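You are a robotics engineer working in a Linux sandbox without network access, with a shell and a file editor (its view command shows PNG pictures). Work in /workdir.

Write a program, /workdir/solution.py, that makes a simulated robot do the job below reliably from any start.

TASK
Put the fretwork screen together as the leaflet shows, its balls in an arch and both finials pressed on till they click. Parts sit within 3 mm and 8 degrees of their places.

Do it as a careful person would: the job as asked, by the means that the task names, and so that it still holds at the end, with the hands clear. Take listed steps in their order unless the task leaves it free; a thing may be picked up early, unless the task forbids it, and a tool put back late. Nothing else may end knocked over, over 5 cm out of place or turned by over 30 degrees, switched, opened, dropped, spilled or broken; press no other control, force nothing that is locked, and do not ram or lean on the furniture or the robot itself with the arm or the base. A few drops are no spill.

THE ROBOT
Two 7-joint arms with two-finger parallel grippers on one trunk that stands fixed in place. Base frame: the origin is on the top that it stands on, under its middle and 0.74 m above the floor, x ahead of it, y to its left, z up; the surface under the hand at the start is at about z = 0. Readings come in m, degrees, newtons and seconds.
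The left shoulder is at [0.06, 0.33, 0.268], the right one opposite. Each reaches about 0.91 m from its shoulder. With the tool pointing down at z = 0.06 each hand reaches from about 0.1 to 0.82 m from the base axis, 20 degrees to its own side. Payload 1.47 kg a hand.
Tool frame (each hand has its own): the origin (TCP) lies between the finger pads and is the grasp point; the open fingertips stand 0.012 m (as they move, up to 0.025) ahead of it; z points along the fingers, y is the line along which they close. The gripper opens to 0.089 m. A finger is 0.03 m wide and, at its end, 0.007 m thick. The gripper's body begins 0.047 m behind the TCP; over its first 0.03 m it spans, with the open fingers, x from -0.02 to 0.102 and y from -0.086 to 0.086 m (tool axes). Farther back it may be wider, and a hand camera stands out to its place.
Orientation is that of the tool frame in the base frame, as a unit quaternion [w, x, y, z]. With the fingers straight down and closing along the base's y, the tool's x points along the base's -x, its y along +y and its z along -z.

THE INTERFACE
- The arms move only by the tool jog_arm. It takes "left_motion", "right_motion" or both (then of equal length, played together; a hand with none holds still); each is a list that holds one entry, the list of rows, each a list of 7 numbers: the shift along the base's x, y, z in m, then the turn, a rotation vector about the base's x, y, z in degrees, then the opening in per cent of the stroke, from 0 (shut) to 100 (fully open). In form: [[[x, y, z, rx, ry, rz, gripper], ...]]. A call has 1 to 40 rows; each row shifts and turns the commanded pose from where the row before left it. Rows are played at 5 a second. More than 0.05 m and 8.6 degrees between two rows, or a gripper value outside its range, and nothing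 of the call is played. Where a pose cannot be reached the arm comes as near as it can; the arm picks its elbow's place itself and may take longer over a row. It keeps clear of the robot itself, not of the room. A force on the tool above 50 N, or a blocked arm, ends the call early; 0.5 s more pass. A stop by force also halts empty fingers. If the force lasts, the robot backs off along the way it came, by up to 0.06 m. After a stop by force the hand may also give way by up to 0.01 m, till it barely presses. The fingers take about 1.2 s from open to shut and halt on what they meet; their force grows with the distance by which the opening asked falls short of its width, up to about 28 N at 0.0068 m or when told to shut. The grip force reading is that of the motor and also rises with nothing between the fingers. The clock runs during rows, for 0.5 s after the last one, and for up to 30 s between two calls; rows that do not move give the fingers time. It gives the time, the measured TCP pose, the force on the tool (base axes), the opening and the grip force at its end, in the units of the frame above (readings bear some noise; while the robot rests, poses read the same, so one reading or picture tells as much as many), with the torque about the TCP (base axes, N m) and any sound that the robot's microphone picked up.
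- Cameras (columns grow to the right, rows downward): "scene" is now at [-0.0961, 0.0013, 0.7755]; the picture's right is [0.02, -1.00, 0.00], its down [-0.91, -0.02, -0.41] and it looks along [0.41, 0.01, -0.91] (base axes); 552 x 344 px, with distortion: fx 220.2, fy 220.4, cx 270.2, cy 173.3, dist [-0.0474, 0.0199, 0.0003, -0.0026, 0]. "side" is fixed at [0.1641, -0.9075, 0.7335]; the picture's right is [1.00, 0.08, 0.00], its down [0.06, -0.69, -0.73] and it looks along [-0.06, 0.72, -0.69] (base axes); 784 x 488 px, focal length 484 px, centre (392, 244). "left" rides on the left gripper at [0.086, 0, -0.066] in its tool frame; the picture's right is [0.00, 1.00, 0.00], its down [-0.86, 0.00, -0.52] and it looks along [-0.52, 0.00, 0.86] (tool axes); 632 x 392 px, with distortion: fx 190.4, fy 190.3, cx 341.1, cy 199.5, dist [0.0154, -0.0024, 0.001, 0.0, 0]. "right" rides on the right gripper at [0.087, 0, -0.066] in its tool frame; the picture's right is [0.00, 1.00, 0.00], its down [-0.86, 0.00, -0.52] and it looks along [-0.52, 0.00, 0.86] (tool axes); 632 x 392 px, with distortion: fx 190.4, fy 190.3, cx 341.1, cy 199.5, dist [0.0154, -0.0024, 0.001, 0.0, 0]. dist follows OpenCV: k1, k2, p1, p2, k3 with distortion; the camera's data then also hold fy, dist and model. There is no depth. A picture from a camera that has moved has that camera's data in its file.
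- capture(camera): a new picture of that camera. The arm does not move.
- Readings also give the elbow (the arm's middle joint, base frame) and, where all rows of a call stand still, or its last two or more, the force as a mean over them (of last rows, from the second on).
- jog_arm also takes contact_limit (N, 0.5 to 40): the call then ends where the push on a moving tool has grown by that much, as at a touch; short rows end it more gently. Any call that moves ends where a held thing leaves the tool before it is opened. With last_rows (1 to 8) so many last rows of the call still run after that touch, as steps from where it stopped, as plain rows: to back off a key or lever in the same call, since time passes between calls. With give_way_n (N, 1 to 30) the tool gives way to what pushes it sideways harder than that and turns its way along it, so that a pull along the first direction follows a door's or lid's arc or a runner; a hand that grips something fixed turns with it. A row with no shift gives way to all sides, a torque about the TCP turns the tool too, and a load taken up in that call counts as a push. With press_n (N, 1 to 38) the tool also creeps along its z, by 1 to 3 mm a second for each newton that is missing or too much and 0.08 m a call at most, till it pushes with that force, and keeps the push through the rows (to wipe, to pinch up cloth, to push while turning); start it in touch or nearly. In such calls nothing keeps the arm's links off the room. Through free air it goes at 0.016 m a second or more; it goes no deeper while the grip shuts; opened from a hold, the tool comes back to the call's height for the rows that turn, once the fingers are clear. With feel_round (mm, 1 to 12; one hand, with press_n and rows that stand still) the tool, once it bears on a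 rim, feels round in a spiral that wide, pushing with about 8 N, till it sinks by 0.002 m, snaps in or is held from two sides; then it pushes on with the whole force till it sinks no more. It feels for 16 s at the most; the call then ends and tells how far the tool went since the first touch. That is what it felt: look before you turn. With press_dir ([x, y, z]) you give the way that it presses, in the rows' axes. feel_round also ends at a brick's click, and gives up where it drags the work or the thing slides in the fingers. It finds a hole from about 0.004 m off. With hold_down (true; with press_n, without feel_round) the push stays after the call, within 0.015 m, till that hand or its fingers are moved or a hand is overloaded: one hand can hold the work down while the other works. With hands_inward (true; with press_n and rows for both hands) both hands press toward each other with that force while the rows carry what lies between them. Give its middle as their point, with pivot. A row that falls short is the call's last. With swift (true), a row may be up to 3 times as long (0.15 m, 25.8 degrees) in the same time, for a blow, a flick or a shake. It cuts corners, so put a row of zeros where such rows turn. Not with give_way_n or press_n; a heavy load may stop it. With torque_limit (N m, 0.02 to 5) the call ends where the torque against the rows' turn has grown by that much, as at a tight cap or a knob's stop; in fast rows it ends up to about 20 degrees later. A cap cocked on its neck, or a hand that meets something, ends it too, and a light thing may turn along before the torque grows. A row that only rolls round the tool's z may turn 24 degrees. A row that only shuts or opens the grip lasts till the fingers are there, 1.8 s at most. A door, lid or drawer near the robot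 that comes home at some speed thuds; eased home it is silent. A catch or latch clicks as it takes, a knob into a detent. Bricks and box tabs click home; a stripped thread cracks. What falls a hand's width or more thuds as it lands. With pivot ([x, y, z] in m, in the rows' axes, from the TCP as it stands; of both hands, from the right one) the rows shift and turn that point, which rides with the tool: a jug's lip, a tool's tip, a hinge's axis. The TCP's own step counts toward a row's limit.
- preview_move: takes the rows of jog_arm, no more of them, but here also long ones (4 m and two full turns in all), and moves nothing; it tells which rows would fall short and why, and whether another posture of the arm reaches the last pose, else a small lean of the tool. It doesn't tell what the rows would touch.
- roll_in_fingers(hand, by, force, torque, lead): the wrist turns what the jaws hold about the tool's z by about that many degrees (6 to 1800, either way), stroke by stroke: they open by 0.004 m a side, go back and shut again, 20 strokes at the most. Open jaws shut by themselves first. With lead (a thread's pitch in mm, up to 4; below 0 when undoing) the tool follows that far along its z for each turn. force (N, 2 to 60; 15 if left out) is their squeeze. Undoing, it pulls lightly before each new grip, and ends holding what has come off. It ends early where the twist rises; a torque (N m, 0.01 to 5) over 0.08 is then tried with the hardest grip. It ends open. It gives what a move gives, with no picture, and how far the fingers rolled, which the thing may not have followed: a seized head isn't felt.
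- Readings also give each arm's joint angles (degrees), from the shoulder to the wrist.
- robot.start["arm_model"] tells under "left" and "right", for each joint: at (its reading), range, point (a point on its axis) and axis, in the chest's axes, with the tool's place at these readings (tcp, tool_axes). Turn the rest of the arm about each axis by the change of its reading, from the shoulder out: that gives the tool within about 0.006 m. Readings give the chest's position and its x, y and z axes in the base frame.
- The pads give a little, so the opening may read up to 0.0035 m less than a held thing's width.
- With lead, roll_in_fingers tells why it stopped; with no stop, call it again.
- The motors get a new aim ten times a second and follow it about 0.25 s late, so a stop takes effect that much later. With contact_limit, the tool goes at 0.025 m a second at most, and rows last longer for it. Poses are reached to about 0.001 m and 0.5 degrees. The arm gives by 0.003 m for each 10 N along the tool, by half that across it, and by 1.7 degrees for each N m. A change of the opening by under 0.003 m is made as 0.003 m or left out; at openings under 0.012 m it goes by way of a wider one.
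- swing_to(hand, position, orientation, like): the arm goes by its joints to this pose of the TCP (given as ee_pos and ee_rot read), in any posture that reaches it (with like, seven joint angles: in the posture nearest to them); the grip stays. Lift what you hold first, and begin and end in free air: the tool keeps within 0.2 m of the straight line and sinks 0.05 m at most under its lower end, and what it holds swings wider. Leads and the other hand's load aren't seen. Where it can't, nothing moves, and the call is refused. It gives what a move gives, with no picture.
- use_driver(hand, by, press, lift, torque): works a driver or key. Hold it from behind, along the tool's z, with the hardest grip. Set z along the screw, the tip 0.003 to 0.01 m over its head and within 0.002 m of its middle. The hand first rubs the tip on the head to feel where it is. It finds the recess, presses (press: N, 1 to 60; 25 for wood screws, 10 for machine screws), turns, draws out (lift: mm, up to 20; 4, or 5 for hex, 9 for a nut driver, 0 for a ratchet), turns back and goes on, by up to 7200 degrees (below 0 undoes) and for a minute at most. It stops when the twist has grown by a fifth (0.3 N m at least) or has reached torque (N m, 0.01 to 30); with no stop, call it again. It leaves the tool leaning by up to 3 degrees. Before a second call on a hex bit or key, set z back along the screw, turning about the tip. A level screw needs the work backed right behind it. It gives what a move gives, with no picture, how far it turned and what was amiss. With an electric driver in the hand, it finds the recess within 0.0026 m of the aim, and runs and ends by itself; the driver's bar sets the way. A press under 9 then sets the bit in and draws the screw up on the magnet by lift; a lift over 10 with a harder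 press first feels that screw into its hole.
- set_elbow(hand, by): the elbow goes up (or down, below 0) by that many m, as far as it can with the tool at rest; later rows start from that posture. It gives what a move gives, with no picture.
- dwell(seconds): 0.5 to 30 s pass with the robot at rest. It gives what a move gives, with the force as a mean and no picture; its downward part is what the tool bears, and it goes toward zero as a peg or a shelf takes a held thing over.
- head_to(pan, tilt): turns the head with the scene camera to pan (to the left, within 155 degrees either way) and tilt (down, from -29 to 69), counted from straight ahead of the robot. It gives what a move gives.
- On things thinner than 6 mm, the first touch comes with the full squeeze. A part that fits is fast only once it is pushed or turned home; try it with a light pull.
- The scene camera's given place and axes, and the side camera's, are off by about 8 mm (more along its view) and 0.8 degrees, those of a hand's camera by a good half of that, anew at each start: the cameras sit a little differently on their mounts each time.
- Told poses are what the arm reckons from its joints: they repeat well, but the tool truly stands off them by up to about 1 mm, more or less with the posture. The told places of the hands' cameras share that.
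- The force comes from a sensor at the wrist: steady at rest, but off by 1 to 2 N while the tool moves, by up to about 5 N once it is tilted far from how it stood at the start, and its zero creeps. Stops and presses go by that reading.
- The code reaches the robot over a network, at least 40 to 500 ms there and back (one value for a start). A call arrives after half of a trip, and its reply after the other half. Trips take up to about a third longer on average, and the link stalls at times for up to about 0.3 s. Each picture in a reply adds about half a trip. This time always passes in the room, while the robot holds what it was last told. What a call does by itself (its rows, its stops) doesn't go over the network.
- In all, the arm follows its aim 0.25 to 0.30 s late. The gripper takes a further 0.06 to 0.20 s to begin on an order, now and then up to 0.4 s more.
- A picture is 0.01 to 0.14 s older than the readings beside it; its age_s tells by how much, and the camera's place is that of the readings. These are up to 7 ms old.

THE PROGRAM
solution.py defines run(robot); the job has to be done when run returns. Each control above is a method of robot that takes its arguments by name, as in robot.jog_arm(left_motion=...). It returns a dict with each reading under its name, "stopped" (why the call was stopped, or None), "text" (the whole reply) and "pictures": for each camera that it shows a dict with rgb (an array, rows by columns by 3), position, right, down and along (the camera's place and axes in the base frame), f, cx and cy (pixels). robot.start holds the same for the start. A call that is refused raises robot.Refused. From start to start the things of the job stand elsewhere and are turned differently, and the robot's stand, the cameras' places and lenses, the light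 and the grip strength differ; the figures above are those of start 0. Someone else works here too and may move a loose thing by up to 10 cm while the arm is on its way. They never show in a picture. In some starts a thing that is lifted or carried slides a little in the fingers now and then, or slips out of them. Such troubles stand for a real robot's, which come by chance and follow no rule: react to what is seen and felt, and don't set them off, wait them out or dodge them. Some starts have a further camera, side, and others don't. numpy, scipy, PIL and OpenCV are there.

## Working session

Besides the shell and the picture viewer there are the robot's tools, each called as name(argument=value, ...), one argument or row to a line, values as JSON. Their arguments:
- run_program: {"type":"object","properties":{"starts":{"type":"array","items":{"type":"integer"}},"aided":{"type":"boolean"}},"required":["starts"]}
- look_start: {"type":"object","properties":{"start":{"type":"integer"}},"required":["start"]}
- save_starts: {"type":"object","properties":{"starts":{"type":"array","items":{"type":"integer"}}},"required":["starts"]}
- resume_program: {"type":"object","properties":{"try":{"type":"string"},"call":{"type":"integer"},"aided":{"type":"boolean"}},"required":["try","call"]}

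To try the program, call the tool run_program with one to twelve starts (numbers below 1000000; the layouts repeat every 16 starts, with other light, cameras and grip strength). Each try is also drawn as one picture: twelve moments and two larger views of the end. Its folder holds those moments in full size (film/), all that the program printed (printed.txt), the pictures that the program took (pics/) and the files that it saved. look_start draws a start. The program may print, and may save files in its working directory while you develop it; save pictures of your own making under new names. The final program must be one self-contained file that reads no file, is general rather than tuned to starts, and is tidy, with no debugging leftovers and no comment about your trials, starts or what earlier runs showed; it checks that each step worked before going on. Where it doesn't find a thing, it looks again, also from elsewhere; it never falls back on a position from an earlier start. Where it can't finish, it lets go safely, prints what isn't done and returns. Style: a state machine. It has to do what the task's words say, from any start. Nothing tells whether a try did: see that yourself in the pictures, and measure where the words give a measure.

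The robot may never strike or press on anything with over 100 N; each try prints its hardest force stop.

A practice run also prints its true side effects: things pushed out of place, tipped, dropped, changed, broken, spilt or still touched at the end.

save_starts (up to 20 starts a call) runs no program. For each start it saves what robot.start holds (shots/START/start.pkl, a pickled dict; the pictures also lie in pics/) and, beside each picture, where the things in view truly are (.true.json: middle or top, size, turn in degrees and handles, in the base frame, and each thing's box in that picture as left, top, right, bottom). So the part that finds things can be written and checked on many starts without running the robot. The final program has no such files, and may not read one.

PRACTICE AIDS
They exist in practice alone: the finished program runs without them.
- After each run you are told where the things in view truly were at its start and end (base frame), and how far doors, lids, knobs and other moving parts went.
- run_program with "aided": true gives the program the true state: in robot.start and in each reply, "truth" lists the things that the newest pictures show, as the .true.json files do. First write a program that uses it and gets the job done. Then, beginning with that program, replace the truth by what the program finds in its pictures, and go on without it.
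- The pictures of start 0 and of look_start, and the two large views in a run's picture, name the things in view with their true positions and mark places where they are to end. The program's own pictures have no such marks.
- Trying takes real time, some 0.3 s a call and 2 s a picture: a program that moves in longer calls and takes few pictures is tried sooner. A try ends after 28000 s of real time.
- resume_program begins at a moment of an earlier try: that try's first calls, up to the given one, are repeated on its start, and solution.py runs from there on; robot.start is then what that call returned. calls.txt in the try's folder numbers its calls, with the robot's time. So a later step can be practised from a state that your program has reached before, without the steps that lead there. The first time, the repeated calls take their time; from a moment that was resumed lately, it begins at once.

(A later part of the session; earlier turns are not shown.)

```bash
cd /workdir; cat src/80_job.py
```

```text
# ----------------------------------------------------------------------------- the job

class Job:
    """The state machine: each state is a method that returns the next one."""
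    PATIENCE = 12       # setbacks in a row that end the job
    SWEEPS = ((0.36, 40), (0.12, -40), (0.5, -70), (0.0, 70))

    def __init__(self, robot):
        self.bench = Bench()
        self.body = Body(robot, self.bench)
        self.hand = self.body.hands[0]
        self.part = self.ways = None    # the part in work and the ways to take it
        self.seat = None                # its seat; none if it is only to be moved aside
        self.spots = []                 # places to look at for missing parts
        self.sweeps = list(self.SWEEPS)
        self.setbacks = 0
        self.refusals = 0               # setbacks with the part that is now in the hand

    def run(self):
        state = self.orient
        while state:
            print(f'== {state.__name__} {self.seat and (self.seat.kind, float(self.seat.place[0, 3]))} clock {self.body.readings["clock"]} cpu {time.process_time():.0f} call {len(self.body.robot.log) - sum(entry[0] == "note" for entry in self.body.robot.log) - 1}')  # DEV
            try:
                state = state()
            except Setback as setback:
                print(f'Setback: {setback}')
                self.setbacks += 1
                state = self.recover if self.setbacks <= self.PATIENCE else self.finish

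    def use(self, hand):
        hand.other.rest()
        self.hand = hand
        return hand

    def hands_for(self, point):
        """Both hands, the one on the point's side first."""
        return sorted(self.body.hands, key=lambda hand: abs(hand.arm.shoulder[1] - point[1]))

    def looks(self, hand, viewpoints):
        """Pictures from those of some viewpoints that the hand gets to."""
        views = []
        self.use(hand).grip(STROKE)
        for viewpoint in viewpoints:
            try:
                views.append(hand.look_at(*viewpoint))
            except Setback as setback:
                print(f'A view is left out: {setback}')
        return views

    # --- getting to know the table

    def note_edges(self, views, margin):
        """Note the walls, with as much of a margin as leaves the arms where they are."""
        spheres = np.vstack([hand.spheres() for hand in self.body.hands])
        self.bench.edges = [(edge, wall, min(margin, -(apply(inverse(edge), spheres[:, :3])[:, 0] + spheres[:, 3]).max() - 0.01))
                            for edge, wall in table_edges(views)]

    def orient(self):
        """Fold the arms out of the way and find the walls, the leaflet and the jig with the head."""
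        body, bench = self.body, self.bench
        views = {camera: body.view(camera, body.robot.start['pictures'][camera]) for camera in ('scene', 'left', 'right')}
        self.note_edges([view for camera, view in views.items() if body.whites[camera][0][1] > 300], 0.025)
        for hand in body.hands:
            hand.move(shifted(hand.T, Z * max(0.33 - hand.T[2, 3], 0.01)))
        for hand in sorted(body.hands, key=lambda hand: -hand.T[1, 3] * hand.arm.mirror):
            hand.rest()
        body.call('head_to', pan=0, tilt=66)
        overview = body.view('scene')
        self.note_edges([overview], 0.025)
        bench.put('leaflet', leaflet_pose([overview]))
        strips = lattice((-0.1, 0.1, 0.01), (-0.03, 0.031, 0.06), 0.01)
        rails = [T for _, T in plank_poses([overview], 'red', SHAPES['top rail'].high, 2)]
        bench.put('bottom rail', max(rails, key=lambda T: colour_map([overview], 'pale', apply(T, strips)).mean()))
        return self.survey

    def calibrate(self, hand):
        """Look at the bottom rail from four sides; that gives its pose and the true place of the hand's camera."""
        shape, side = SHAPES['bottom rail'], -hand.arm.mirror
        top = self.bench.rail.T[:3, 3] + shape.high * Z
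        views = self.looks(hand, [(top + X * 0.03, 0.3, -90 * side, 10), (top, 0.31, 180, 25),
                                  (top, 0.31, 90 * side, 25), (top + X * 0.04, 0.3, 0, -10)])
        T = plank_poses(views, 'red', shape.high, 1, near=top, radius=0.032)[0][1]
        for reach, wobble in ((0.012, (3, 0.3)), (0.004, (0.5, 0.1))):
            for view in views:
                view.T, view.wobble = view.told @ hand.correction, np.array(wobble)
            fit = Fit(shape, T, views, (8, 8, 0.3, 0.1, 0.1, 3), reach, mount=(5, 5, 5, 0.6, 0.6, 0.6))
            T, hand.correction = fit.T, hand.correction @ fit.mount
        print(f'   calibrated {hand.side} q{fit.quality:.2f} {T[:3, 3].round(4)} {yaw_of(T):.2f}')  # DEV
        self.body.robot.note('correction', hand.side, hand.correction)  # DEV
        if len(views) < 3 or fit.quality < 0.7:
            raise Setback('the bottom rail is not clearly seen')
        hand.rail, hand.wobble = T @ flat_pose(0, 0, 0, 180 * (T[1, 0] < 0)), (0.6, 0.1)
        for view in views:
            view.T, view.wobble = view.told @ hand.correction, np.array(hand.wobble)
        self.bench.put('bottom rail', hand.rail)
        self.bench.put('jig', hand.rail)
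        return views

    def sweep(self, hand, x, twist, inner):
        """Pictures of the table on one hand's side."""
        side = -hand.arm.mirror
        end = self.bench.edges[1 if side > 0 else 2][0][1, 3]
        stations = np.linspace(self.bench.rail.T[1, 3] + side * inner, end - side * 0.14, 3)
        return self.looks(hand, [(np.array([x, y, 0.02]), 0.34, side * yaw + twist, 8) for y, yaw in zip(stations, (130, 180, -150))])

    def survey(self):
        """Find everything on the table."""
        bench, views = self.bench, []
        for hand in self.body.hands[::-1]:
            views += self.calibrate(hand) + self.sweep(hand, 0.25, 0, 0.2)
        places = upright_places(views, bench.ground((0.3, 0), 0.9, 0.004), 7, bench.screens())
        if len(places):
            middle = np.median(places, 0) * [1, 1, 0] + 0.085 * Z
            views += self.looks(self.hands_for(middle)[0], [(middle, 0.29, yaw, 35) for yaw in (130, 175, -145)])
        bench.put('leaflet', leaflet_pose(views, bench.of_kind('leaflet')[0].T[:2, 3], (0.045, 0.04), 0.003))
        self.spots = bench.review(views)
        bench.surveyed = True
        self.body.robot.note('surveyed')  # DEV
        return self.choose

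    def search(self):
        """Look for missing parts: round the places where they may be, then all over the table."""
        bench = self.bench
        if self.spots:
            spot = self.spots.pop(0) * [1, 1, 0] + 0.03 * Z
            views = self.looks(self.hands_for(spot)[0], [(spot, 0.25, yaw, 25) for yaw in (70, 180, -70)])
            bench.review(views, spot, 0.25)
        else:
            x, twist = self.sweeps.pop(0)
            hands = [self.hand, self.hand.other]
            self.spots = bench.review([view for hand in hands for view in self.sweep(hand, x, twist, 0.08)])
        if not bench.wanted(*PART_KINDS):
            self.spots = []
        return self.choose

    def lose(self, part, spot):
        """Forget where a part is, and set about finding it."""
        if part in self.bench.things:
            self.bench.things.remove(part)
        if part.seat:
            part.seat.part = None
        self.part, self.spots, self.sweeps = None, [spot], list(self.SWEEPS)

    # --- building

    def goal_at(self, hand, seat):
        poses = [hand.rail @ seat.place @ flat_pose(0, 0, 0, yaw) for yaw in range(0, 360, PINCHES[seat.kind].spin)]
        return Goal(poses, seat.entry, seat.entry - 0.028 if seat.kind == 'ball' else 0.009)

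    def assign(self, part, seat):
        """Find a hand that can take a part, and bring it to the seat if there is one."""
        for hand in self.hands_for(part.middle):
            ways = plan(hand, part, seat and self.goal_at(hand, seat))
            if ways:
                self.part, self.seat, self.ways, self.refusals = part, seat, ways, 0
                return self.use(hand)
        return None

    def stays_in_reach(self, part):
        return any(plan(hand, part, extra=self.bench.finished_screen()) for hand in self.hands_for(part.middle))

    def choose(self):
        """Pick the next seat in the leaflet's order and a part for it.

        Parts that the growing screen would put out of reach are moved aside first."""
        bench, self.part = self.bench, None
        if bench.wanted(*PART_KINDS) and (self.spots or self.sweeps):
            return self.search
        for part in bench.loose('top rail', *SMALL_PARTS):
            if not part.stays_in_reach:
                part.stays_in_reach = True
                if not self.stays_in_reach(part) and self.assign(part, None):
                    return self.fetch
        empty = [seat for seat in bench.seats if seat.part is None]
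        empty = [seat for seat in empty if seat.step == empty[0].step]
        parts = sorted(bench.loose(*{seat.kind for seat in empty}),
                       key=lambda part: (part.tilt < 20, np.linalg.norm(part.middle - bench.rail.middle)))
        if not parts:
            return self.finish
        for part in parts:
            seat = max((seat for seat in empty if seat.kind == part.kind),
                       key=lambda seat: (seat.place[2, 3], np.linalg.norm(apply(bench.rail.T, seat.place[:3, 3]) - part.middle)))
            if self.assign(part, seat):
                return self.fetch
        if any(self.assign(part, None) for part in parts):
            return self.fetch
        self.part = parts[self.setbacks % len(parts)]
        raise Setback(f'there is no room to grip the {self.part.kind}')

    def fetch(self):
        take(self.hand, self.part, self.ways)
        return self.place if self.seat else self.put_aside

    def locate(self, view):
        """The pose that the part is to have, as this close view shows its seat."""
        hand, seat, view = self.hand, self.seat, view.rigid()
        held = hand.part.shape.solids(view.tool @ hand.hold)
        rail = Fit(SHAPES['bottom rail'], hand.rail, [view], (1.5, 1.5, 0.7, 0.2, 0.2, 0.4), 0.004,
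                   self.bench.screens([self.bench.rail]) + held)
        print(f'   rail q{rail.quality:.2f} n{rail.seen} moved {1000 * (rail.T - hand.rail)[:3, 3].round(4)} turned {turn_between(hand.rail, rail.T).round(2)}')  # DEV
        self.body.robot.note('fit', 'rail', 'bottom rail', rail.T)  # DEV
        rail = rail.T if rail.quality > 0.4 else hand.rail
        if seat.bearer is None:
            return rail @ seat.place
        bearer, T = seat.bearer.part, rail @ seat.bearer.place
        fit = Fit(bearer.shape, T, [view], (0.7, 0.7, 0.3, 0.7, 0.7, 0.5), 0.004, self.bench.screens([bearer]) + held, T[:3, 3])
        print(f'   bearer q{fit.quality:.2f} n{fit.seen} tip moved {1000 * (apply(fit.T, 0.157 * Z) - apply(T, 0.157 * Z)).round(4)}')  # DEV
        self.body.robot.note('fit', 'bearer', bearer.kind, fit.T)  # DEV
        tip = apply(fit.T if fit.quality > 0.4 else T, bearer.shape.high * Z)
        return pose(tip - Z * seat.entry, rail[:3, :3])

    def place(self):
        snaps = self.body.snaps
        set_down(self.hand, self.goal_at(self.hand, self.seat), self.locate)
        self.seat.part, self.part.seat = self.part, self.seat
        self.seat.home = self.seat.kind != 'finial' or self.body.snaps > snaps
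        return self.check

    def sits(self, seat, views):
        """Whether the views show the seat's part within a few millimetres of its place."""
        part = seat.part
        part.T = spun(self.hand.rail @ seat.place, part.T, part.kind)
        fit = Fit(part.shape, part.T, [view.rigid() for view in views], (1.5, 1.5, 2, 1, 1, 1), 0.004, self.bench.screens([part]))
        print(f'   check {part.kind} q{fit.quality:.2f} n{fit.seen} off {1000 * (apply(fit.T, part.shape.middle) - part.middle).round(4)}')  # DEV
        self.body.robot.note('fit', 'check', part.kind, fit.T)  # DEV
        return fit.quality > 0.4 and np.linalg.norm(apply(fit.T, part.shape.middle) - part.middle) < 0.005

    def check(self):
        """See that the part sits in its seat; a doubtful picture is followed by others from both sides."""
        seat, hand = self.seat, self.hand
        sides = [(self.part.middle, 0.2, yaw, 50) for yaw in (180, 150, 0, -150)]
        if not self.sits(seat, [hand.look()]) and not any(self.sits(seat, self.looks(hand, [side])) for side in sides):
            self.lose(self.part, self.part.middle)
            raise Setback(f'the {seat.kind} is not in its seat')
        if not seat.home:
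            return self.press
        self.setbacks = 0
        return self.choose

    def press(self):
        press_home(self.hand, self.part)
        self.seat.home = True
        return self.check

    def put_aside(self):
        """Set the held part down in the open, or else where it came from, to be taken anew."""
        hand, part, self.seat = self.hand, self.part, None
        space = hand.work_space(PINCHES[part.kind].width)
        standing = part.kind in UPRIGHTS and part.tilt < 20
        goal = Goal([part.T], TENON * standing, 0.009)
        for T in () if standing else self.bench.free_places(part):
            middle = apply(T, part.shape.middle) * [1, 1, 0]
            spins = range(0, 360, 180 if part.kind in (*UPRIGHTS, 'top rail') else 30)
            option = Goal([flat_pose(*middle, yaw) @ shifted(T, -middle) for yaw in spins], 0, 0.009)
            if followable(hand, ways_to_set(hand, part, hand.hold, option), space, 3)[0] and self.stays_in_reach(Thing(part.kind, T)):
                goal = option
                break
        print('   aside', part.kind, part.T[:3, 3].round(3), '->', goal.poses[0][:3, 3].round(3))  # DEV
        set_down(hand, goal)
        self.setbacks += 0.5
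        self.lose(part, part.middle)
        return self.choose

    # --- trouble and the end

    def recover(self):
        """Draw back from a setback and take up the job where that has left it."""
        hand, part = self.hand, self.part
        if hand.attempt is not None:
            hand.failures.append(hand.attempt)
            hand.attempt = None
        if hand.part:
            hand.play([np.zeros(6)] * 4)
            if not has_hold(hand, part):
                hand.part = None
                self.lose(part, apply(hand.T @ hand.hold, part.shape.middle))
        elif part and not part.seat:
            self.lose(part, part.middle)
        if hand.way_out:
            hand.draw_back()
        elif self.setbacks > 1:
            hand.back_off()
        if not self.bench.surveyed:
            return self.orient
        if hand.part:
            self.refusals += 1
            return self.place if self.seat and self.refusals < 3 else self.put_aside
        return self.check if self.part else self.choose

    def finish(self):
        """Let go safely, take the hands away and tell what is not done."""
        for hand in (self.hand, self.hand.other):
            try:
                hand.draw_back()
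                if hand.part:
                    hand.jog(shifted(hand.T, -Z * hand.T[2, 3]), pace=0.005, contact_limit=3)
                    hand.way_out, hand.part = (backed(hand.T, STANDOFF), hand.gap + LET_GO), None
                    hand.draw_back()
                hand.rest()
            except Setback as setback:
                print(f'Setback: {setback}')
        undone = [f'{seat.kind} {"pressed home" if seat.part else "set in"}' for seat in self.bench.seats if not (seat.part and seat.home)]
        print(f'Not done: {", ".join(undone)}.' if undone else 'The screen is together.')


def run(robot):
    Job(robot).run()
```

```bash
cd /workdir; cat src/60_bench.py src/40_find.py
```

```text
# ----------------------------------------------------------------------------- what is on the table

TALLEST_PART = 0.19
LEAFLET_HEIGHT = 0.265
UPRIGHTS = (*SHOULDERS, 'post')
SMALL_PARTS = ('ball', 'finial')
PART_KINDS = (*UPRIGHTS, *SMALL_PARTS, 'top rail')
CONVINCING = 0.5        # the least quality of a fit that counts as seeing a thing


class Thing:
    """A part or a fixture; seat is where on the screen it has been set in."""

    def __init__(self, kind, T, quality=1.0):
        self.kind, self.T, self.quality, self.seat = kind, T, quality, None
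        self.stays_in_reach = False     # known to be within reach when the screen stands

    @property
    def shape(self):
        return SHAPES[self.kind]

    @property
    def middle(self):
        return apply(self.T, self.shape.middle)

    @property
    def tilt(self):
        tilt = angle(self.T[:3, 2], Z)
        return min(tilt, 180 - tilt) if self.kind in ('ball', 'top rail') else tilt

    def solids(self):
        return self.shape.solids(self.T, 0.006 if self.kind == 'leaflet' else 0.0)


class Seat:
    """A part's place on the screen; entry is how far above it the part first meets what takes it."""

    def __init__(self, step, kind, x, height, entry, bearer=None):
        self.step, self.kind, self.entry, self.bearer = step, kind, entry, bearer
        self.place = pose((x / 1000, 0, height))
        self.part = None
        self.home = False       # whether that part needs no more pressing


def leaflet_seats():
    """The leaflet's steps: spindles in an arch, posts, balls, top rail, finials."""
    arch = ('low spindle', 'middle spindle', 'high spindle', 'middle spindle', 'low spindle')
    spindles = [Seat(0, kind, x, 0.007, TENON) for kind, x in zip(arch, SPINDLE_HOLES)]
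    posts = [Seat(1, 'post', x, 0.007, TENON) for x in POST_HOLES]
    balls = [Seat(2, 'ball', x, 0.007 + SHOULDERS[seat.kind] / 1000, 0.157 - SHOULDERS[seat.kind] / 1000, seat)
             for seat, x in zip(spindles, SPINDLE_HOLES)]
    finials = [Seat(4, 'finial', x, 0.169, 0.014, seat) for seat, x in zip(posts, POST_HOLES)]
    return spindles + posts + balls + [Seat(3, 'top rail', 0, 0.151, 0.032)] + finials


class Bench:
    """What is known of the table and of the things on it."""

    def __init__(self):
        self.edges = []         # of the table: (pose, is a wall, margin)
        self.things = []
        self.seats = leaflet_seats()
        self.surveyed = False

    def of_kind(self, *kinds):
        return [thing for thing in self.things if thing.kind in kinds]

    def loose(self, *kinds):
        return [thing for thing in self.of_kind(*kinds) if thing.seat is None]

    def wanted(self, *kinds):
        """The kind of each part that the screen still lacks and whose place is not known."""
        return [kind for kind in kinds for _ in range(sum(seat.kind == kind for seat in self.seats) - len(self.of_kind(kind)))]

    def put(self, kind, T):
        """Note the pose of a thing of which there is only one."""
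        self.things = [thing for thing in self.things if thing.kind != kind] + [Thing(kind, T)]

    @property
    def rail(self):
        return self.of_kind('bottom rail')[0]

    def room(self):
        walls = [Solid(edge @ pose(X * (0.25 - margin)), (0.5, 4, 4)) for edge, wall, margin in self.edges if wall]
        return [slab((-0.3, -1.2, -0.2), (1.0, 1.2, 0))] + walls + MAST

    def screens(self, without=()):
        """What can stand in the way of a look."""
        return MAST + [solid for thing in self.things if thing not in without and thing.kind != 'peg' for solid in thing.solids()]

    def solids(self, without=()):
        """What can stand in the way of a move."""
        if self.surveyed:
            return self.room() + [solid for thing in self.things if thing not in without for solid in thing.solids()]
        leaflets = [solid for thing in self.of_kind('leaflet') for solid in thing.shape.solids(thing.T, 0.03)]
        return self.room() + [slab((0.05, -1, 0), (0.7, 1, TALLEST_PART))] + (leaflets or [slab((0.4, -1, 0), (0.7, 1, LEAFLET_HEIGHT + 0.01))])

    def finished_screen(self):
        return [solid for seat in self.seats for solid in SHAPES[seat.kind].solids(self.rail.T @ seat.place)]

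    def covers(self, thing, points, margin=0.0):
        """Which points lie over or under a flat thing."""
        return np.any([solid.distances(points * [1, 1, 0] + Z * solid.T[2, 3]) < margin for solid in thing.solids()], 0)

    def ground(self, near, radius, step):
        """Points on the table, and on the boards that lie on it, round a place."""
        points = lattice((-0.17, 0.65, step), (-0.9, 0.9, step), 0).reshape(-1, 3)
        points = points[np.linalg.norm(points[:, :2] - near[:2], axis=1) < radius]
        for edge, _, _ in self.edges:
            points = points[apply(inverse(edge), points)[:, 0] < 0.01]
        for thing in self.of_kind('board', 'block', 'jig'):
            points[self.covers(thing, points), 2] = thing.shape.high[2]
        return points

    # --- reading pictures

    def fit(self, thing, views, shift=3.0, T=None, shape=None):
        """Fit a thing that lies about, or another pose or shape in its stead; it may be off by shift mm."""
        T, shape = thing.T if T is None else T, shape or thing.shape
        if thing.kind in SMALL_PARTS:
            spread, pivot = (shift, shift, 1.5, 8, 8, 8), None
        elif thing.kind in UPRIGHTS and thing.tilt < 20:
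            spread, pivot = (shift, shift, 0.5, 0.5, 0.5, 6), T[:3, 3]
        elif thing.kind in UPRIGHTS or thing.tilt > 2:
            spread, pivot = (shift, shift, 3, 4, 4, 4), None
        else:
            spread, pivot = (shift, shift, 0.3, 0.1, 0.1, 0.5 * shift), None
        return Fit(shape, T, views, spread, 0.0013 * shift, self.screens([thing]), pivot)

    def find_plank(self, kind, views, near=(0.3, 0), radius=0.9):
        """Look for the top rail, the board or the block."""
        shape, best = SHAPES[kind], None
        others = [thing for thing in self.things if thing.kind != kind]
        covered = [solid for thing in others for solid in thing.shape.solids(thing.T, 0.002) if thing.kind not in ('jig', 'peg')]
        for score, T in plank_poses(views, shape.colour, shape.high, 2, covered, near, radius):
            thing = Thing(kind, T)
            fit = self.fit(thing, witnesses(views, thing.middle + 0.015 * Z, self.screens(self.of_kind(*UPRIGHTS, kind)), 5), 7)
            print(f'   {kind} {score:.2f} q{fit.quality:.2f} {fit.T[:2, 3].round(3)}')  # DEV
            if score > 0.3 and fit.quality > 0.3 and (best is None or score + fit.quality > best[0]):
                best = (score + fit.quality, fit.T)
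        if best:
            self.put(kind, best[1])

    def find_block(self, views):
        """The full block lies under the middle of the uprights, along their rows."""
        places = np.array([thing.T[:2, 3] for thing in self.loose(*UPRIGHTS) if thing.tilt < 20])
        if len(places) > 3:
            along = np.linalg.svd(places - places.mean(0))[2][0]
            self.put('block', axis_pose((*places.mean(0), 0), Z, (*along, 0)))
            self.find_plank('block', views, places.mean(0), 0.012)

    def find_pegs(self, views):
        """The board may lie either way round; its pegs tell which."""
        for board in self.of_kind('board'):
            ways = [apply(board.T @ flat_pose(0, 0, 0, yaw), np.array(PEGS) / 1000) for yaw in (0, 180)]
            places = max(ways, key=lambda way: sightings(views, SHAPES['peg'], [Z], way + 0.005 * Z).sum())
            self.things = [thing for thing in self.things if thing.kind != 'peg'] + [Thing('peg', pose(place)) for place in places]

    def find_uprights(self, views, near=(0.3, 0), radius=0.9):
        """Look for the spindles and posts that are wanted, standing in the block."""
        kinds = self.wanted(*UPRIGHTS)
        places = self.ground(near, radius, 0.004) * [1, 1, 0]
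        for thing in self.of_kind(*UPRIGHTS, 'leaflet', 'bottom rail'):
            places = places[~self.covers(thing, places, 0.015)]
        found = [Thing('high spindle', pose(place + 0.007 * Z))
                 for place in upright_places(views, places, len(kinds), self.screens(self.of_kind('block')))]
        self.things += found
        for shift in (6, 3):
            fits = [self.upright_fits(thing, views, shift) for thing in found]
            costs = np.array([[-fit[kind].quality for kind in kinds] for fit in fits]).reshape(len(found), len(kinds))
            for i, j in zip(*linear_sum_assignment(costs)):
                found[i].kind, found[i].T, found[i].quality = kinds[j], fits[i][kinds[j]].T, -costs[i, j]
        for thing, fit in zip(found, fits):  # DEV
            print('   upright', thing.kind, thing.T[:2, 3].round(4), [round(f.quality, 2) for f in fit.values()], round(yaw_of(thing.T) % 90))  # DEV
        self.things = [thing for thing in self.things if thing.quality > 0.3]

    def upright_fits(self, thing, views, shift):
        views = witnesses(views, thing.middle, MAST, 6)
        fits = {kind: self.fit(thing, views, shift, shape=SHAPES[kind]) for kind in SHOULDERS}
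        posts = [self.fit(thing, views, shift, thing.T @ flat_pose(0, 0, 0, yaw), SHAPES['post']) for yaw in (0, 22, 45, 68)]
        return {**fits, 'post': max(posts, key=lambda fit: fit.quality)}

    def find_fallen(self, views, near=(0.3, 0), radius=0.9):
        """Look for wanted spindles and posts that lie on their sides."""
        for kind in self.wanted(*UPRIGHTS):
            shape, fits = SHAPES[kind], []
            covered = [solid for thing in self.things if thing.shape.colour != 'pale' for solid in thing.shape.solids(thing.T, 0.003)]
            for floor in (0, 0.012, 0.026):
                height = floor + shape.high[0]
                for score, T in plank_poses(views, 'red', (shape.middle[2], 0.8 * shape.high[0], height), 2, covered, near, radius):
                    for axis in (T[:3, 0], -T[:3, 0]) * (score > 0.3):
                        thing = Thing(kind, shape.centred(T[:3, 3] + height * Z, axis, Z))
                        thing.T = self.fit(thing, witnesses(views, thing.middle, self.screens(), 5), 7).T
                        fits.append(self.fit(thing, witnesses(views, thing.middle, self.screens(), 5)))
            best = max(fits, key=lambda fit: fit.quality, default=None)
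            if best and best.quality > CONVINCING:
                self.things.append(Thing(kind, best.T, best.quality))

    def find_small_parts(self, views, near=(0.3, 0), radius=0.9):
        """Look for the balls and finials that are wanted; returns the places of doubtful ones."""
        screens, places = self.screens(), self.ground(near, radius, 0.0025)
        for thing in self.things:
            if thing.kind not in ('board', 'block', 'jig', 'peg') and thing.shape.solids(thing.T)[0].low[2] < 0.03:
                places = places[~self.covers(thing, places, 0.008 if thing.kind != 'leaflet' else -0.03)]
        places = places[colour_map(views, 'pale', places + 0.017 * Z, screens) > 0.2]
        guesses = []
        for kind, axes, height in (('ball', [Z], 0.0165), ('finial', [Z], 0.02), ('finial', unit(ring(18) - 0.1 * Z), 0.0125)):
            if self.wanted(kind):
                scores = sightings(views, SHAPES[kind], axes, places + height * Z, screens)
                guesses += [(kind, places[i] + height * Z, axes[scores[i].argmax()])
                            for i in peaks(places, scores.max(1, initial=0), 0.02, 0.2, 4 + len(self.wanted(*SMALL_PARTS)))]
        found = [self.small_part(kind, middle, axis, witnesses(views, middle, screens, 5)) for kind, middle, axis in guesses]
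        doubtful = []
        for thing in sorted(found, key=lambda thing: -thing.quality):
            apart = all(np.linalg.norm(other.middle - thing.middle) > 0.024 for other in self.of_kind(*SMALL_PARTS) + doubtful)
            if apart and thing.quality > 0.3:  # DEV
                print('   small', thing.kind, thing.middle.round(4), round(thing.tilt), round(thing.quality, 2))  # DEV
            if apart and thing.quality > 0.3 and self.wanted(thing.kind):
                (self.things if thing.quality > CONVINCING else doubtful).append(thing)
        return [thing.middle for thing in doubtful[:2]]

    def small_part(self, kind, middle, axis, views):
        """Make the best of a guess at a ball or a finial."""
        axes = [hole_axis(views, middle)[0]] if kind == 'ball' else [axis, axis * [-1, -1, 1]][:1 + (axis[2] < 0.5)]
        things = [Thing(kind, SHAPES[kind].centred(middle, axis)) for axis in axes]
        fit = max((self.fit(thing, views) for thing in things), key=lambda fit: fit.quality)
        return Thing(kind, fit.T, fit.quality)

    def review(self, views, near=(0.3, 0), radius=0.9):
        """Forget what the views no longer bear out round a place, and look for all that is missing there.

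        Returns the places that are worth a closer look."""
        for thing in self.loose(*PART_KINDS, 'block', 'board'):
            seen = witnesses(views, thing.middle + 0.003 * Z, self.screens([thing]))
            if np.linalg.norm(thing.middle[:2] - near[:2]) < radius and len(seen) > 1:
                fit = self.fit(thing, seen)
                print(f'   review {thing.kind} {thing.middle.round(3)} q{fit.quality:.2f}')  # DEV
                if fit.quality < 0.35:
                    self.things.remove(thing)
        if self.wanted(*UPRIGHTS):
            self.find_uprights(views, near, radius)
        if not self.of_kind('block'):
            self.find_block(views)
        for kind in ('top rail', 'block', 'board'):
            if not self.of_kind(kind):
                self.find_plank(kind, views, near, radius)
                if kind == 'board':
                    self.find_pegs(views)
        self.find_fallen(views, near, radius)
        return self.find_small_parts(views, near, radius) if self.wanted(*SMALL_PARTS) else []

    def free_places(self, part):
        """Poses on the bare table at which a part would lie as it does now, but in the open; the best first."""
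        places = self.ground(part.middle, 0.4, 0.02)
        for edge, _, _ in self.edges:
            places = places[apply(inverse(edge), places)[:, 0] < -0.12]
        places, room = places[(places[:, 2] == 0) & (places[:, 0] > self.rail.T[0, 3])], 0.05
        floor = self.ground(part.middle, 0.005, 0.004)[:, 2].max(initial=0)
        yaws = (0, yaw_of(self.rail.T) - yaw_of(part.T))[:1 + (part.kind == 'top rail')]
        lying = [flat_pose(0, 0, -floor, yaw) @ shifted(part.T, -part.middle * [1, 1, 0]) for yaw in yaws]
        poses = np.array([shifted(T, place) for T in lying for place in places])
        spheres = part.shape.spheres()
        centres = spheres[:, :3] @ np.swapaxes(poses[:, :3, :3], 1, 2) + poses[:, None, :3, 3]
        others = room + clearance(centres, spheres[:, 3] + room, self.solids([part])[1:])
        screen = room + clearance(centres, spheres[:, 3] + room, self.finished_screen())
        costs = np.linalg.norm((poses[:, :3, 3] - part.T[:3, 3])[:, :2], axis=1) - 8 * np.minimum(others, 0.05) - 8 * screen
        return poses[peaks(poses[:, :3, 3], np.where(others > 0.012, -costs, -np.inf), 0.03, -np.inf, 6)]


# ----------------------------------------------------------------------------- finding things

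def lattice(*ranges):
    """Points on a grid; each range is (first, last, step) or one number."""
    return np.stack(np.meshgrid(*(np.arange(*r) if np.ndim(r) else [r] for r in ranges), indexing='ij'), -1)


def colour_votes(views, colour, points, solids=()):
    """How many views show the colour at each point, and how many show the point at all."""
    votes, counts = np.zeros((2,) + points.shape[:-1])
    for view in views:
        pixels, shown = view.project(points)
        if len(solids):
            shown &= ~hidden(view.eye, points.reshape(-1, 3), solids).reshape(shown.shape)
        votes += shown * sample(view.masks[colour], pixels)
        counts += shown
    return votes, counts


def colour_map(views, colour, points, solids=()):
    """1 where the views agree on the colour, -1 where they agree on another, 0 where none sees."""
    votes, counts = colour_votes(views, colour, points, solids)
    return ((2 * votes - counts) / np.maximum(counts, 1)).astype(np.float32)


def table_edges(views):
    """The far, left and right edge, each as a pose whose x points off the table, and whether it is a wall."""
    best = (-np.inf, None)
    for tilt in range(-5, 6):
        total, edges = 0, []
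        for yaw, width in ((0, 0.45), (90, 0.25), (-90, 0.25)):
            frame = flat_pose(0.25, 0, 0, yaw + tilt)
            points = apply(frame, lattice((0.1, 1.0, 0.004), (-width, width, 0.015), 0)[:, :, 0])
            (wall, counts), (floor, _) = (colour_votes(views, colour, points) for colour in ('wall', 'pale'))
            table = np.cumsum(((counts - 3 * wall - 2 * floor) / np.maximum(counts, 1)).mean(1) - 0.01)
            i = int(table.argmax())
            total += 2 * table[i] - table[max(i - 8, 0)] - table[min(i + 8, len(table) - 1)]
            edges.append(frame @ pose(X * (0.102 + 0.004 * i)))
        best = max(best, (total, edges), key=lambda item: item[0])
    beyond = lattice((0.03, 0.15, 0.01), (-0.4, 0.4, 0.015), 0)
    return [(edge, colour_votes(views, 'pale', apply(edge, beyond))[0].sum()
             <= 0.25 * colour_votes(views, 'wall', apply(edge, beyond))[0].sum()) for edge in best[1]]


def plank_poses(views, colour, half, count, solids=(), near=(0.3, 0), radius=0.9):
    """Likely places of a flat box of a colour, the best first; half: half its length and width, its height."""
    step, reach = 0.005, np.linalg.norm(half[:2]) + 0.02
    span = radius + reach
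    points = lattice((max(near[0] - span, -0.15), min(near[0] + span, 0.7), step),
                     (max(near[1] - span, -0.9), min(near[1] + span, 0.9), step), half[2])[:, :, 0]
    seen = colour_map(views, colour, points, solids)
    patch = lattice((-reach, reach, step), (-reach, reach, step), 0)[:, :, 0]
    yaws, scores = np.arange(0, 180, 3), []
    for yaw in yaws:
        beyond = (np.abs(patch @ turn(Z * yaw)) - half)[..., :2].max(-1)
        inside, round_it = beyond < 0, (beyond > 0.003) & (beyond < 0.016)
        scores.append(cv2.filter2D(seen, -1, (inside / inside.sum() - 0.6 * round_it / round_it.sum()).astype(np.float32),
                                   borderType=cv2.BORDER_CONSTANT))
    best, turns, poses = np.max(scores, 0), np.argmax(scores, 0), []
    best[np.linalg.norm(points[..., :2] - near[:2], axis=-1) > radius] = -2
    for _ in range(count):
        cell = np.unravel_index(best.argmax(), best.shape)
        T = flat_pose(*points[cell][:2], 0, yaws[turns[cell]])
        poses.append((float(best[cell]), T))
        best[np.all(np.abs(apply(inverse(T), points))[..., :2] < np.add(half[:2], 0.015), -1)] = -2
    return poses


def leaflet_pose(views, near=(0.46, 0), span=(0.16, 0.6), step=0.008):
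    """The leaflet leans back on the far half of the table: a plain page against the wall."""
    page, best = SHAPES['leaflet'], (-np.inf, None)
    up = lattice((-1, 1.01, 0.2), 1, 0).reshape(-1, 3)
    sides = lattice((-1, 1.1, 2), (-0.9, 0.95, 0.2), 0).reshape(-1, 3)
    rim, out = np.vstack([up, sides, -up]) * page.high, np.vstack([up * Y, sides * X, -up * Y])
    places = lattice(*((at - by, at + by, step) for at, by in zip(near, span)),
                     page.high[1] * np.sin(np.radians(LEAFLET_SLOPE))).reshape(-1, 1, 3)
    for yaw in np.arange(-15, 16, 375 * step):
        R, scores = turn(Z * (yaw - 90)) @ turn(X * LEAFLET_SLOPE), 0
        for view in views:
            (inner, shown), (outer, _) = (view.project(places + (rim + s * step * out) @ R.T) for s in (-1, 1))
            contrast = sample(view.masks['plain'], inner) - sample(view.masks['plain'], outer)
            edge = (sample(view.flow(1.2), (inner + outer) / 2) * doubled(unit(outer - inner))).sum(-1)
            scores = scores + (shown * (contrast + edge)).mean(1)
        best = max(best, (scores.max(), pose(places[scores.argmax(), 0], R)), key=lambda item: item[0])
    return best[1]


def witnesses(views, point, solids=(), count=4):
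    """The nearest views that show a point and what is round it."""
    around = point + 0.015 * np.vstack([ring(6), Z])
    clear = [view for view in views if view.project(around)[1].all() and hidden(view.eye, around, solids).sum() < 3]
    return sorted(clear, key=lambda view: np.linalg.norm(view.eye - point) / view.focal[0])[:count]


def sightings(views, shape, axes, places, solids=()):
    """How clearly the views show a shape's outline with its middle at each place and along each axis."""
    scores = np.zeros((len(places), len(axes)))
    tiles = np.floor(places[:, :2] / 0.04) @ [1, 1000]
    for tile in np.unique(tiles):
        members = tiles == tile
        middle = places[members].mean(0)
        chosen = witnesses(views, middle, solids)
        for view in chosen:
            shifts = (view.project(places[members])[0] - view.project(middle)[0])[:, None]
            flow = view.flow(1.0 if np.linalg.norm(view.eye - middle) > 0.22 else 2.0)
            for i, axis in enumerate(axes):
                _, pixels, normals, kinds = view.edges(shape, inverse(view.T) @ shape.centred(middle, axis))
                pixels, normals = pixels[kinds == SMOOTH][::2], normals[kinds == SMOOTH][::2]
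                if len(pixels) > 5:
                    edge = (sample(flow, pixels + shifts) * doubled(normals)).sum(-1)
                    inside = sample(view.masks[shape.colour], pixels - 2.5 * normals + shifts)
                    scores[members, i] += (edge * (0.3 + 0.7 * inside)).mean(1) / (len(chosen) + 0.3)
    return scores


def peaks(places, scores, apart, least, count):
    """Indices of the best scores whose places lie apart."""
    scores, found = scores.copy(), []
    while len(found) < count and len(scores) and scores.max() > least:
        found.append(int(scores.argmax()))
        scores[np.linalg.norm((places - places[found[-1]])[:, :2], axis=1) < apart] = -np.inf
    return found


def hole_axis(views, centre):
    """The direction of a ball's bore, and how plainly its dark mouth shows."""
    axes = np.vstack([np.cos(np.radians(tilt)) * Z + np.sin(np.radians(tilt)) * ring(max(1, int(45 * np.sin(np.radians(tilt)))))
                      for tilt in range(0, 91, 7)])
    frames = np.array([axis_pose(centre, axis)[:3, :3] for axis in axes])
    darkness, weight = np.zeros((2, len(axes)))
    for view, end in itertools.product(views, (1, -1)):
        light = np.log(np.maximum(view.colours[..., 0], 0.02))
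        mouth, rim = (sample(light, view.project(centre + (radius * ring(10) + end * height * Z) @ np.swapaxes(frames, 1, 2))[0])
                      for radius, height in ((0.004, 0.016), (0.0105, 0.014)))
        facing = ramp((unit(view.eye - centre - 0.016 * end * axes) * end * axes).sum(1), 0.25, 0.7)
        darkness += facing * np.clip(np.percentile(rim, 30, axis=1) - mouth.mean(1), -0.2, 0.6)
        weight += facing
    plainness = darkness / (weight + 0.5)
    return axes[plainness.argmax()], float(plainness.max())


def upright_places(views, places, count, solids=()):
    """At which of the places something red stands upright."""
    for heights in ((0.09,), (0.04, 0.07, 0.1, 0.125, 0.15)):
        votes, counts = colour_votes(views, 'red', places[:, None] + np.outer(heights, Z), solids)
        scores = votes.sum(1) / (counts.sum(1) + 0.5 * len(heights))
        places, scores = places[scores > 0.3], scores[scores > 0.3]
    tops = [(np.linalg.norm(places - places[i], axis=1) < 0.025) & (scores > 0.85 * scores[i]) for i in peaks(places, scores, 0.04, 0.55, count)]
    return np.array([places[top].mean(0) for top in tops])
```

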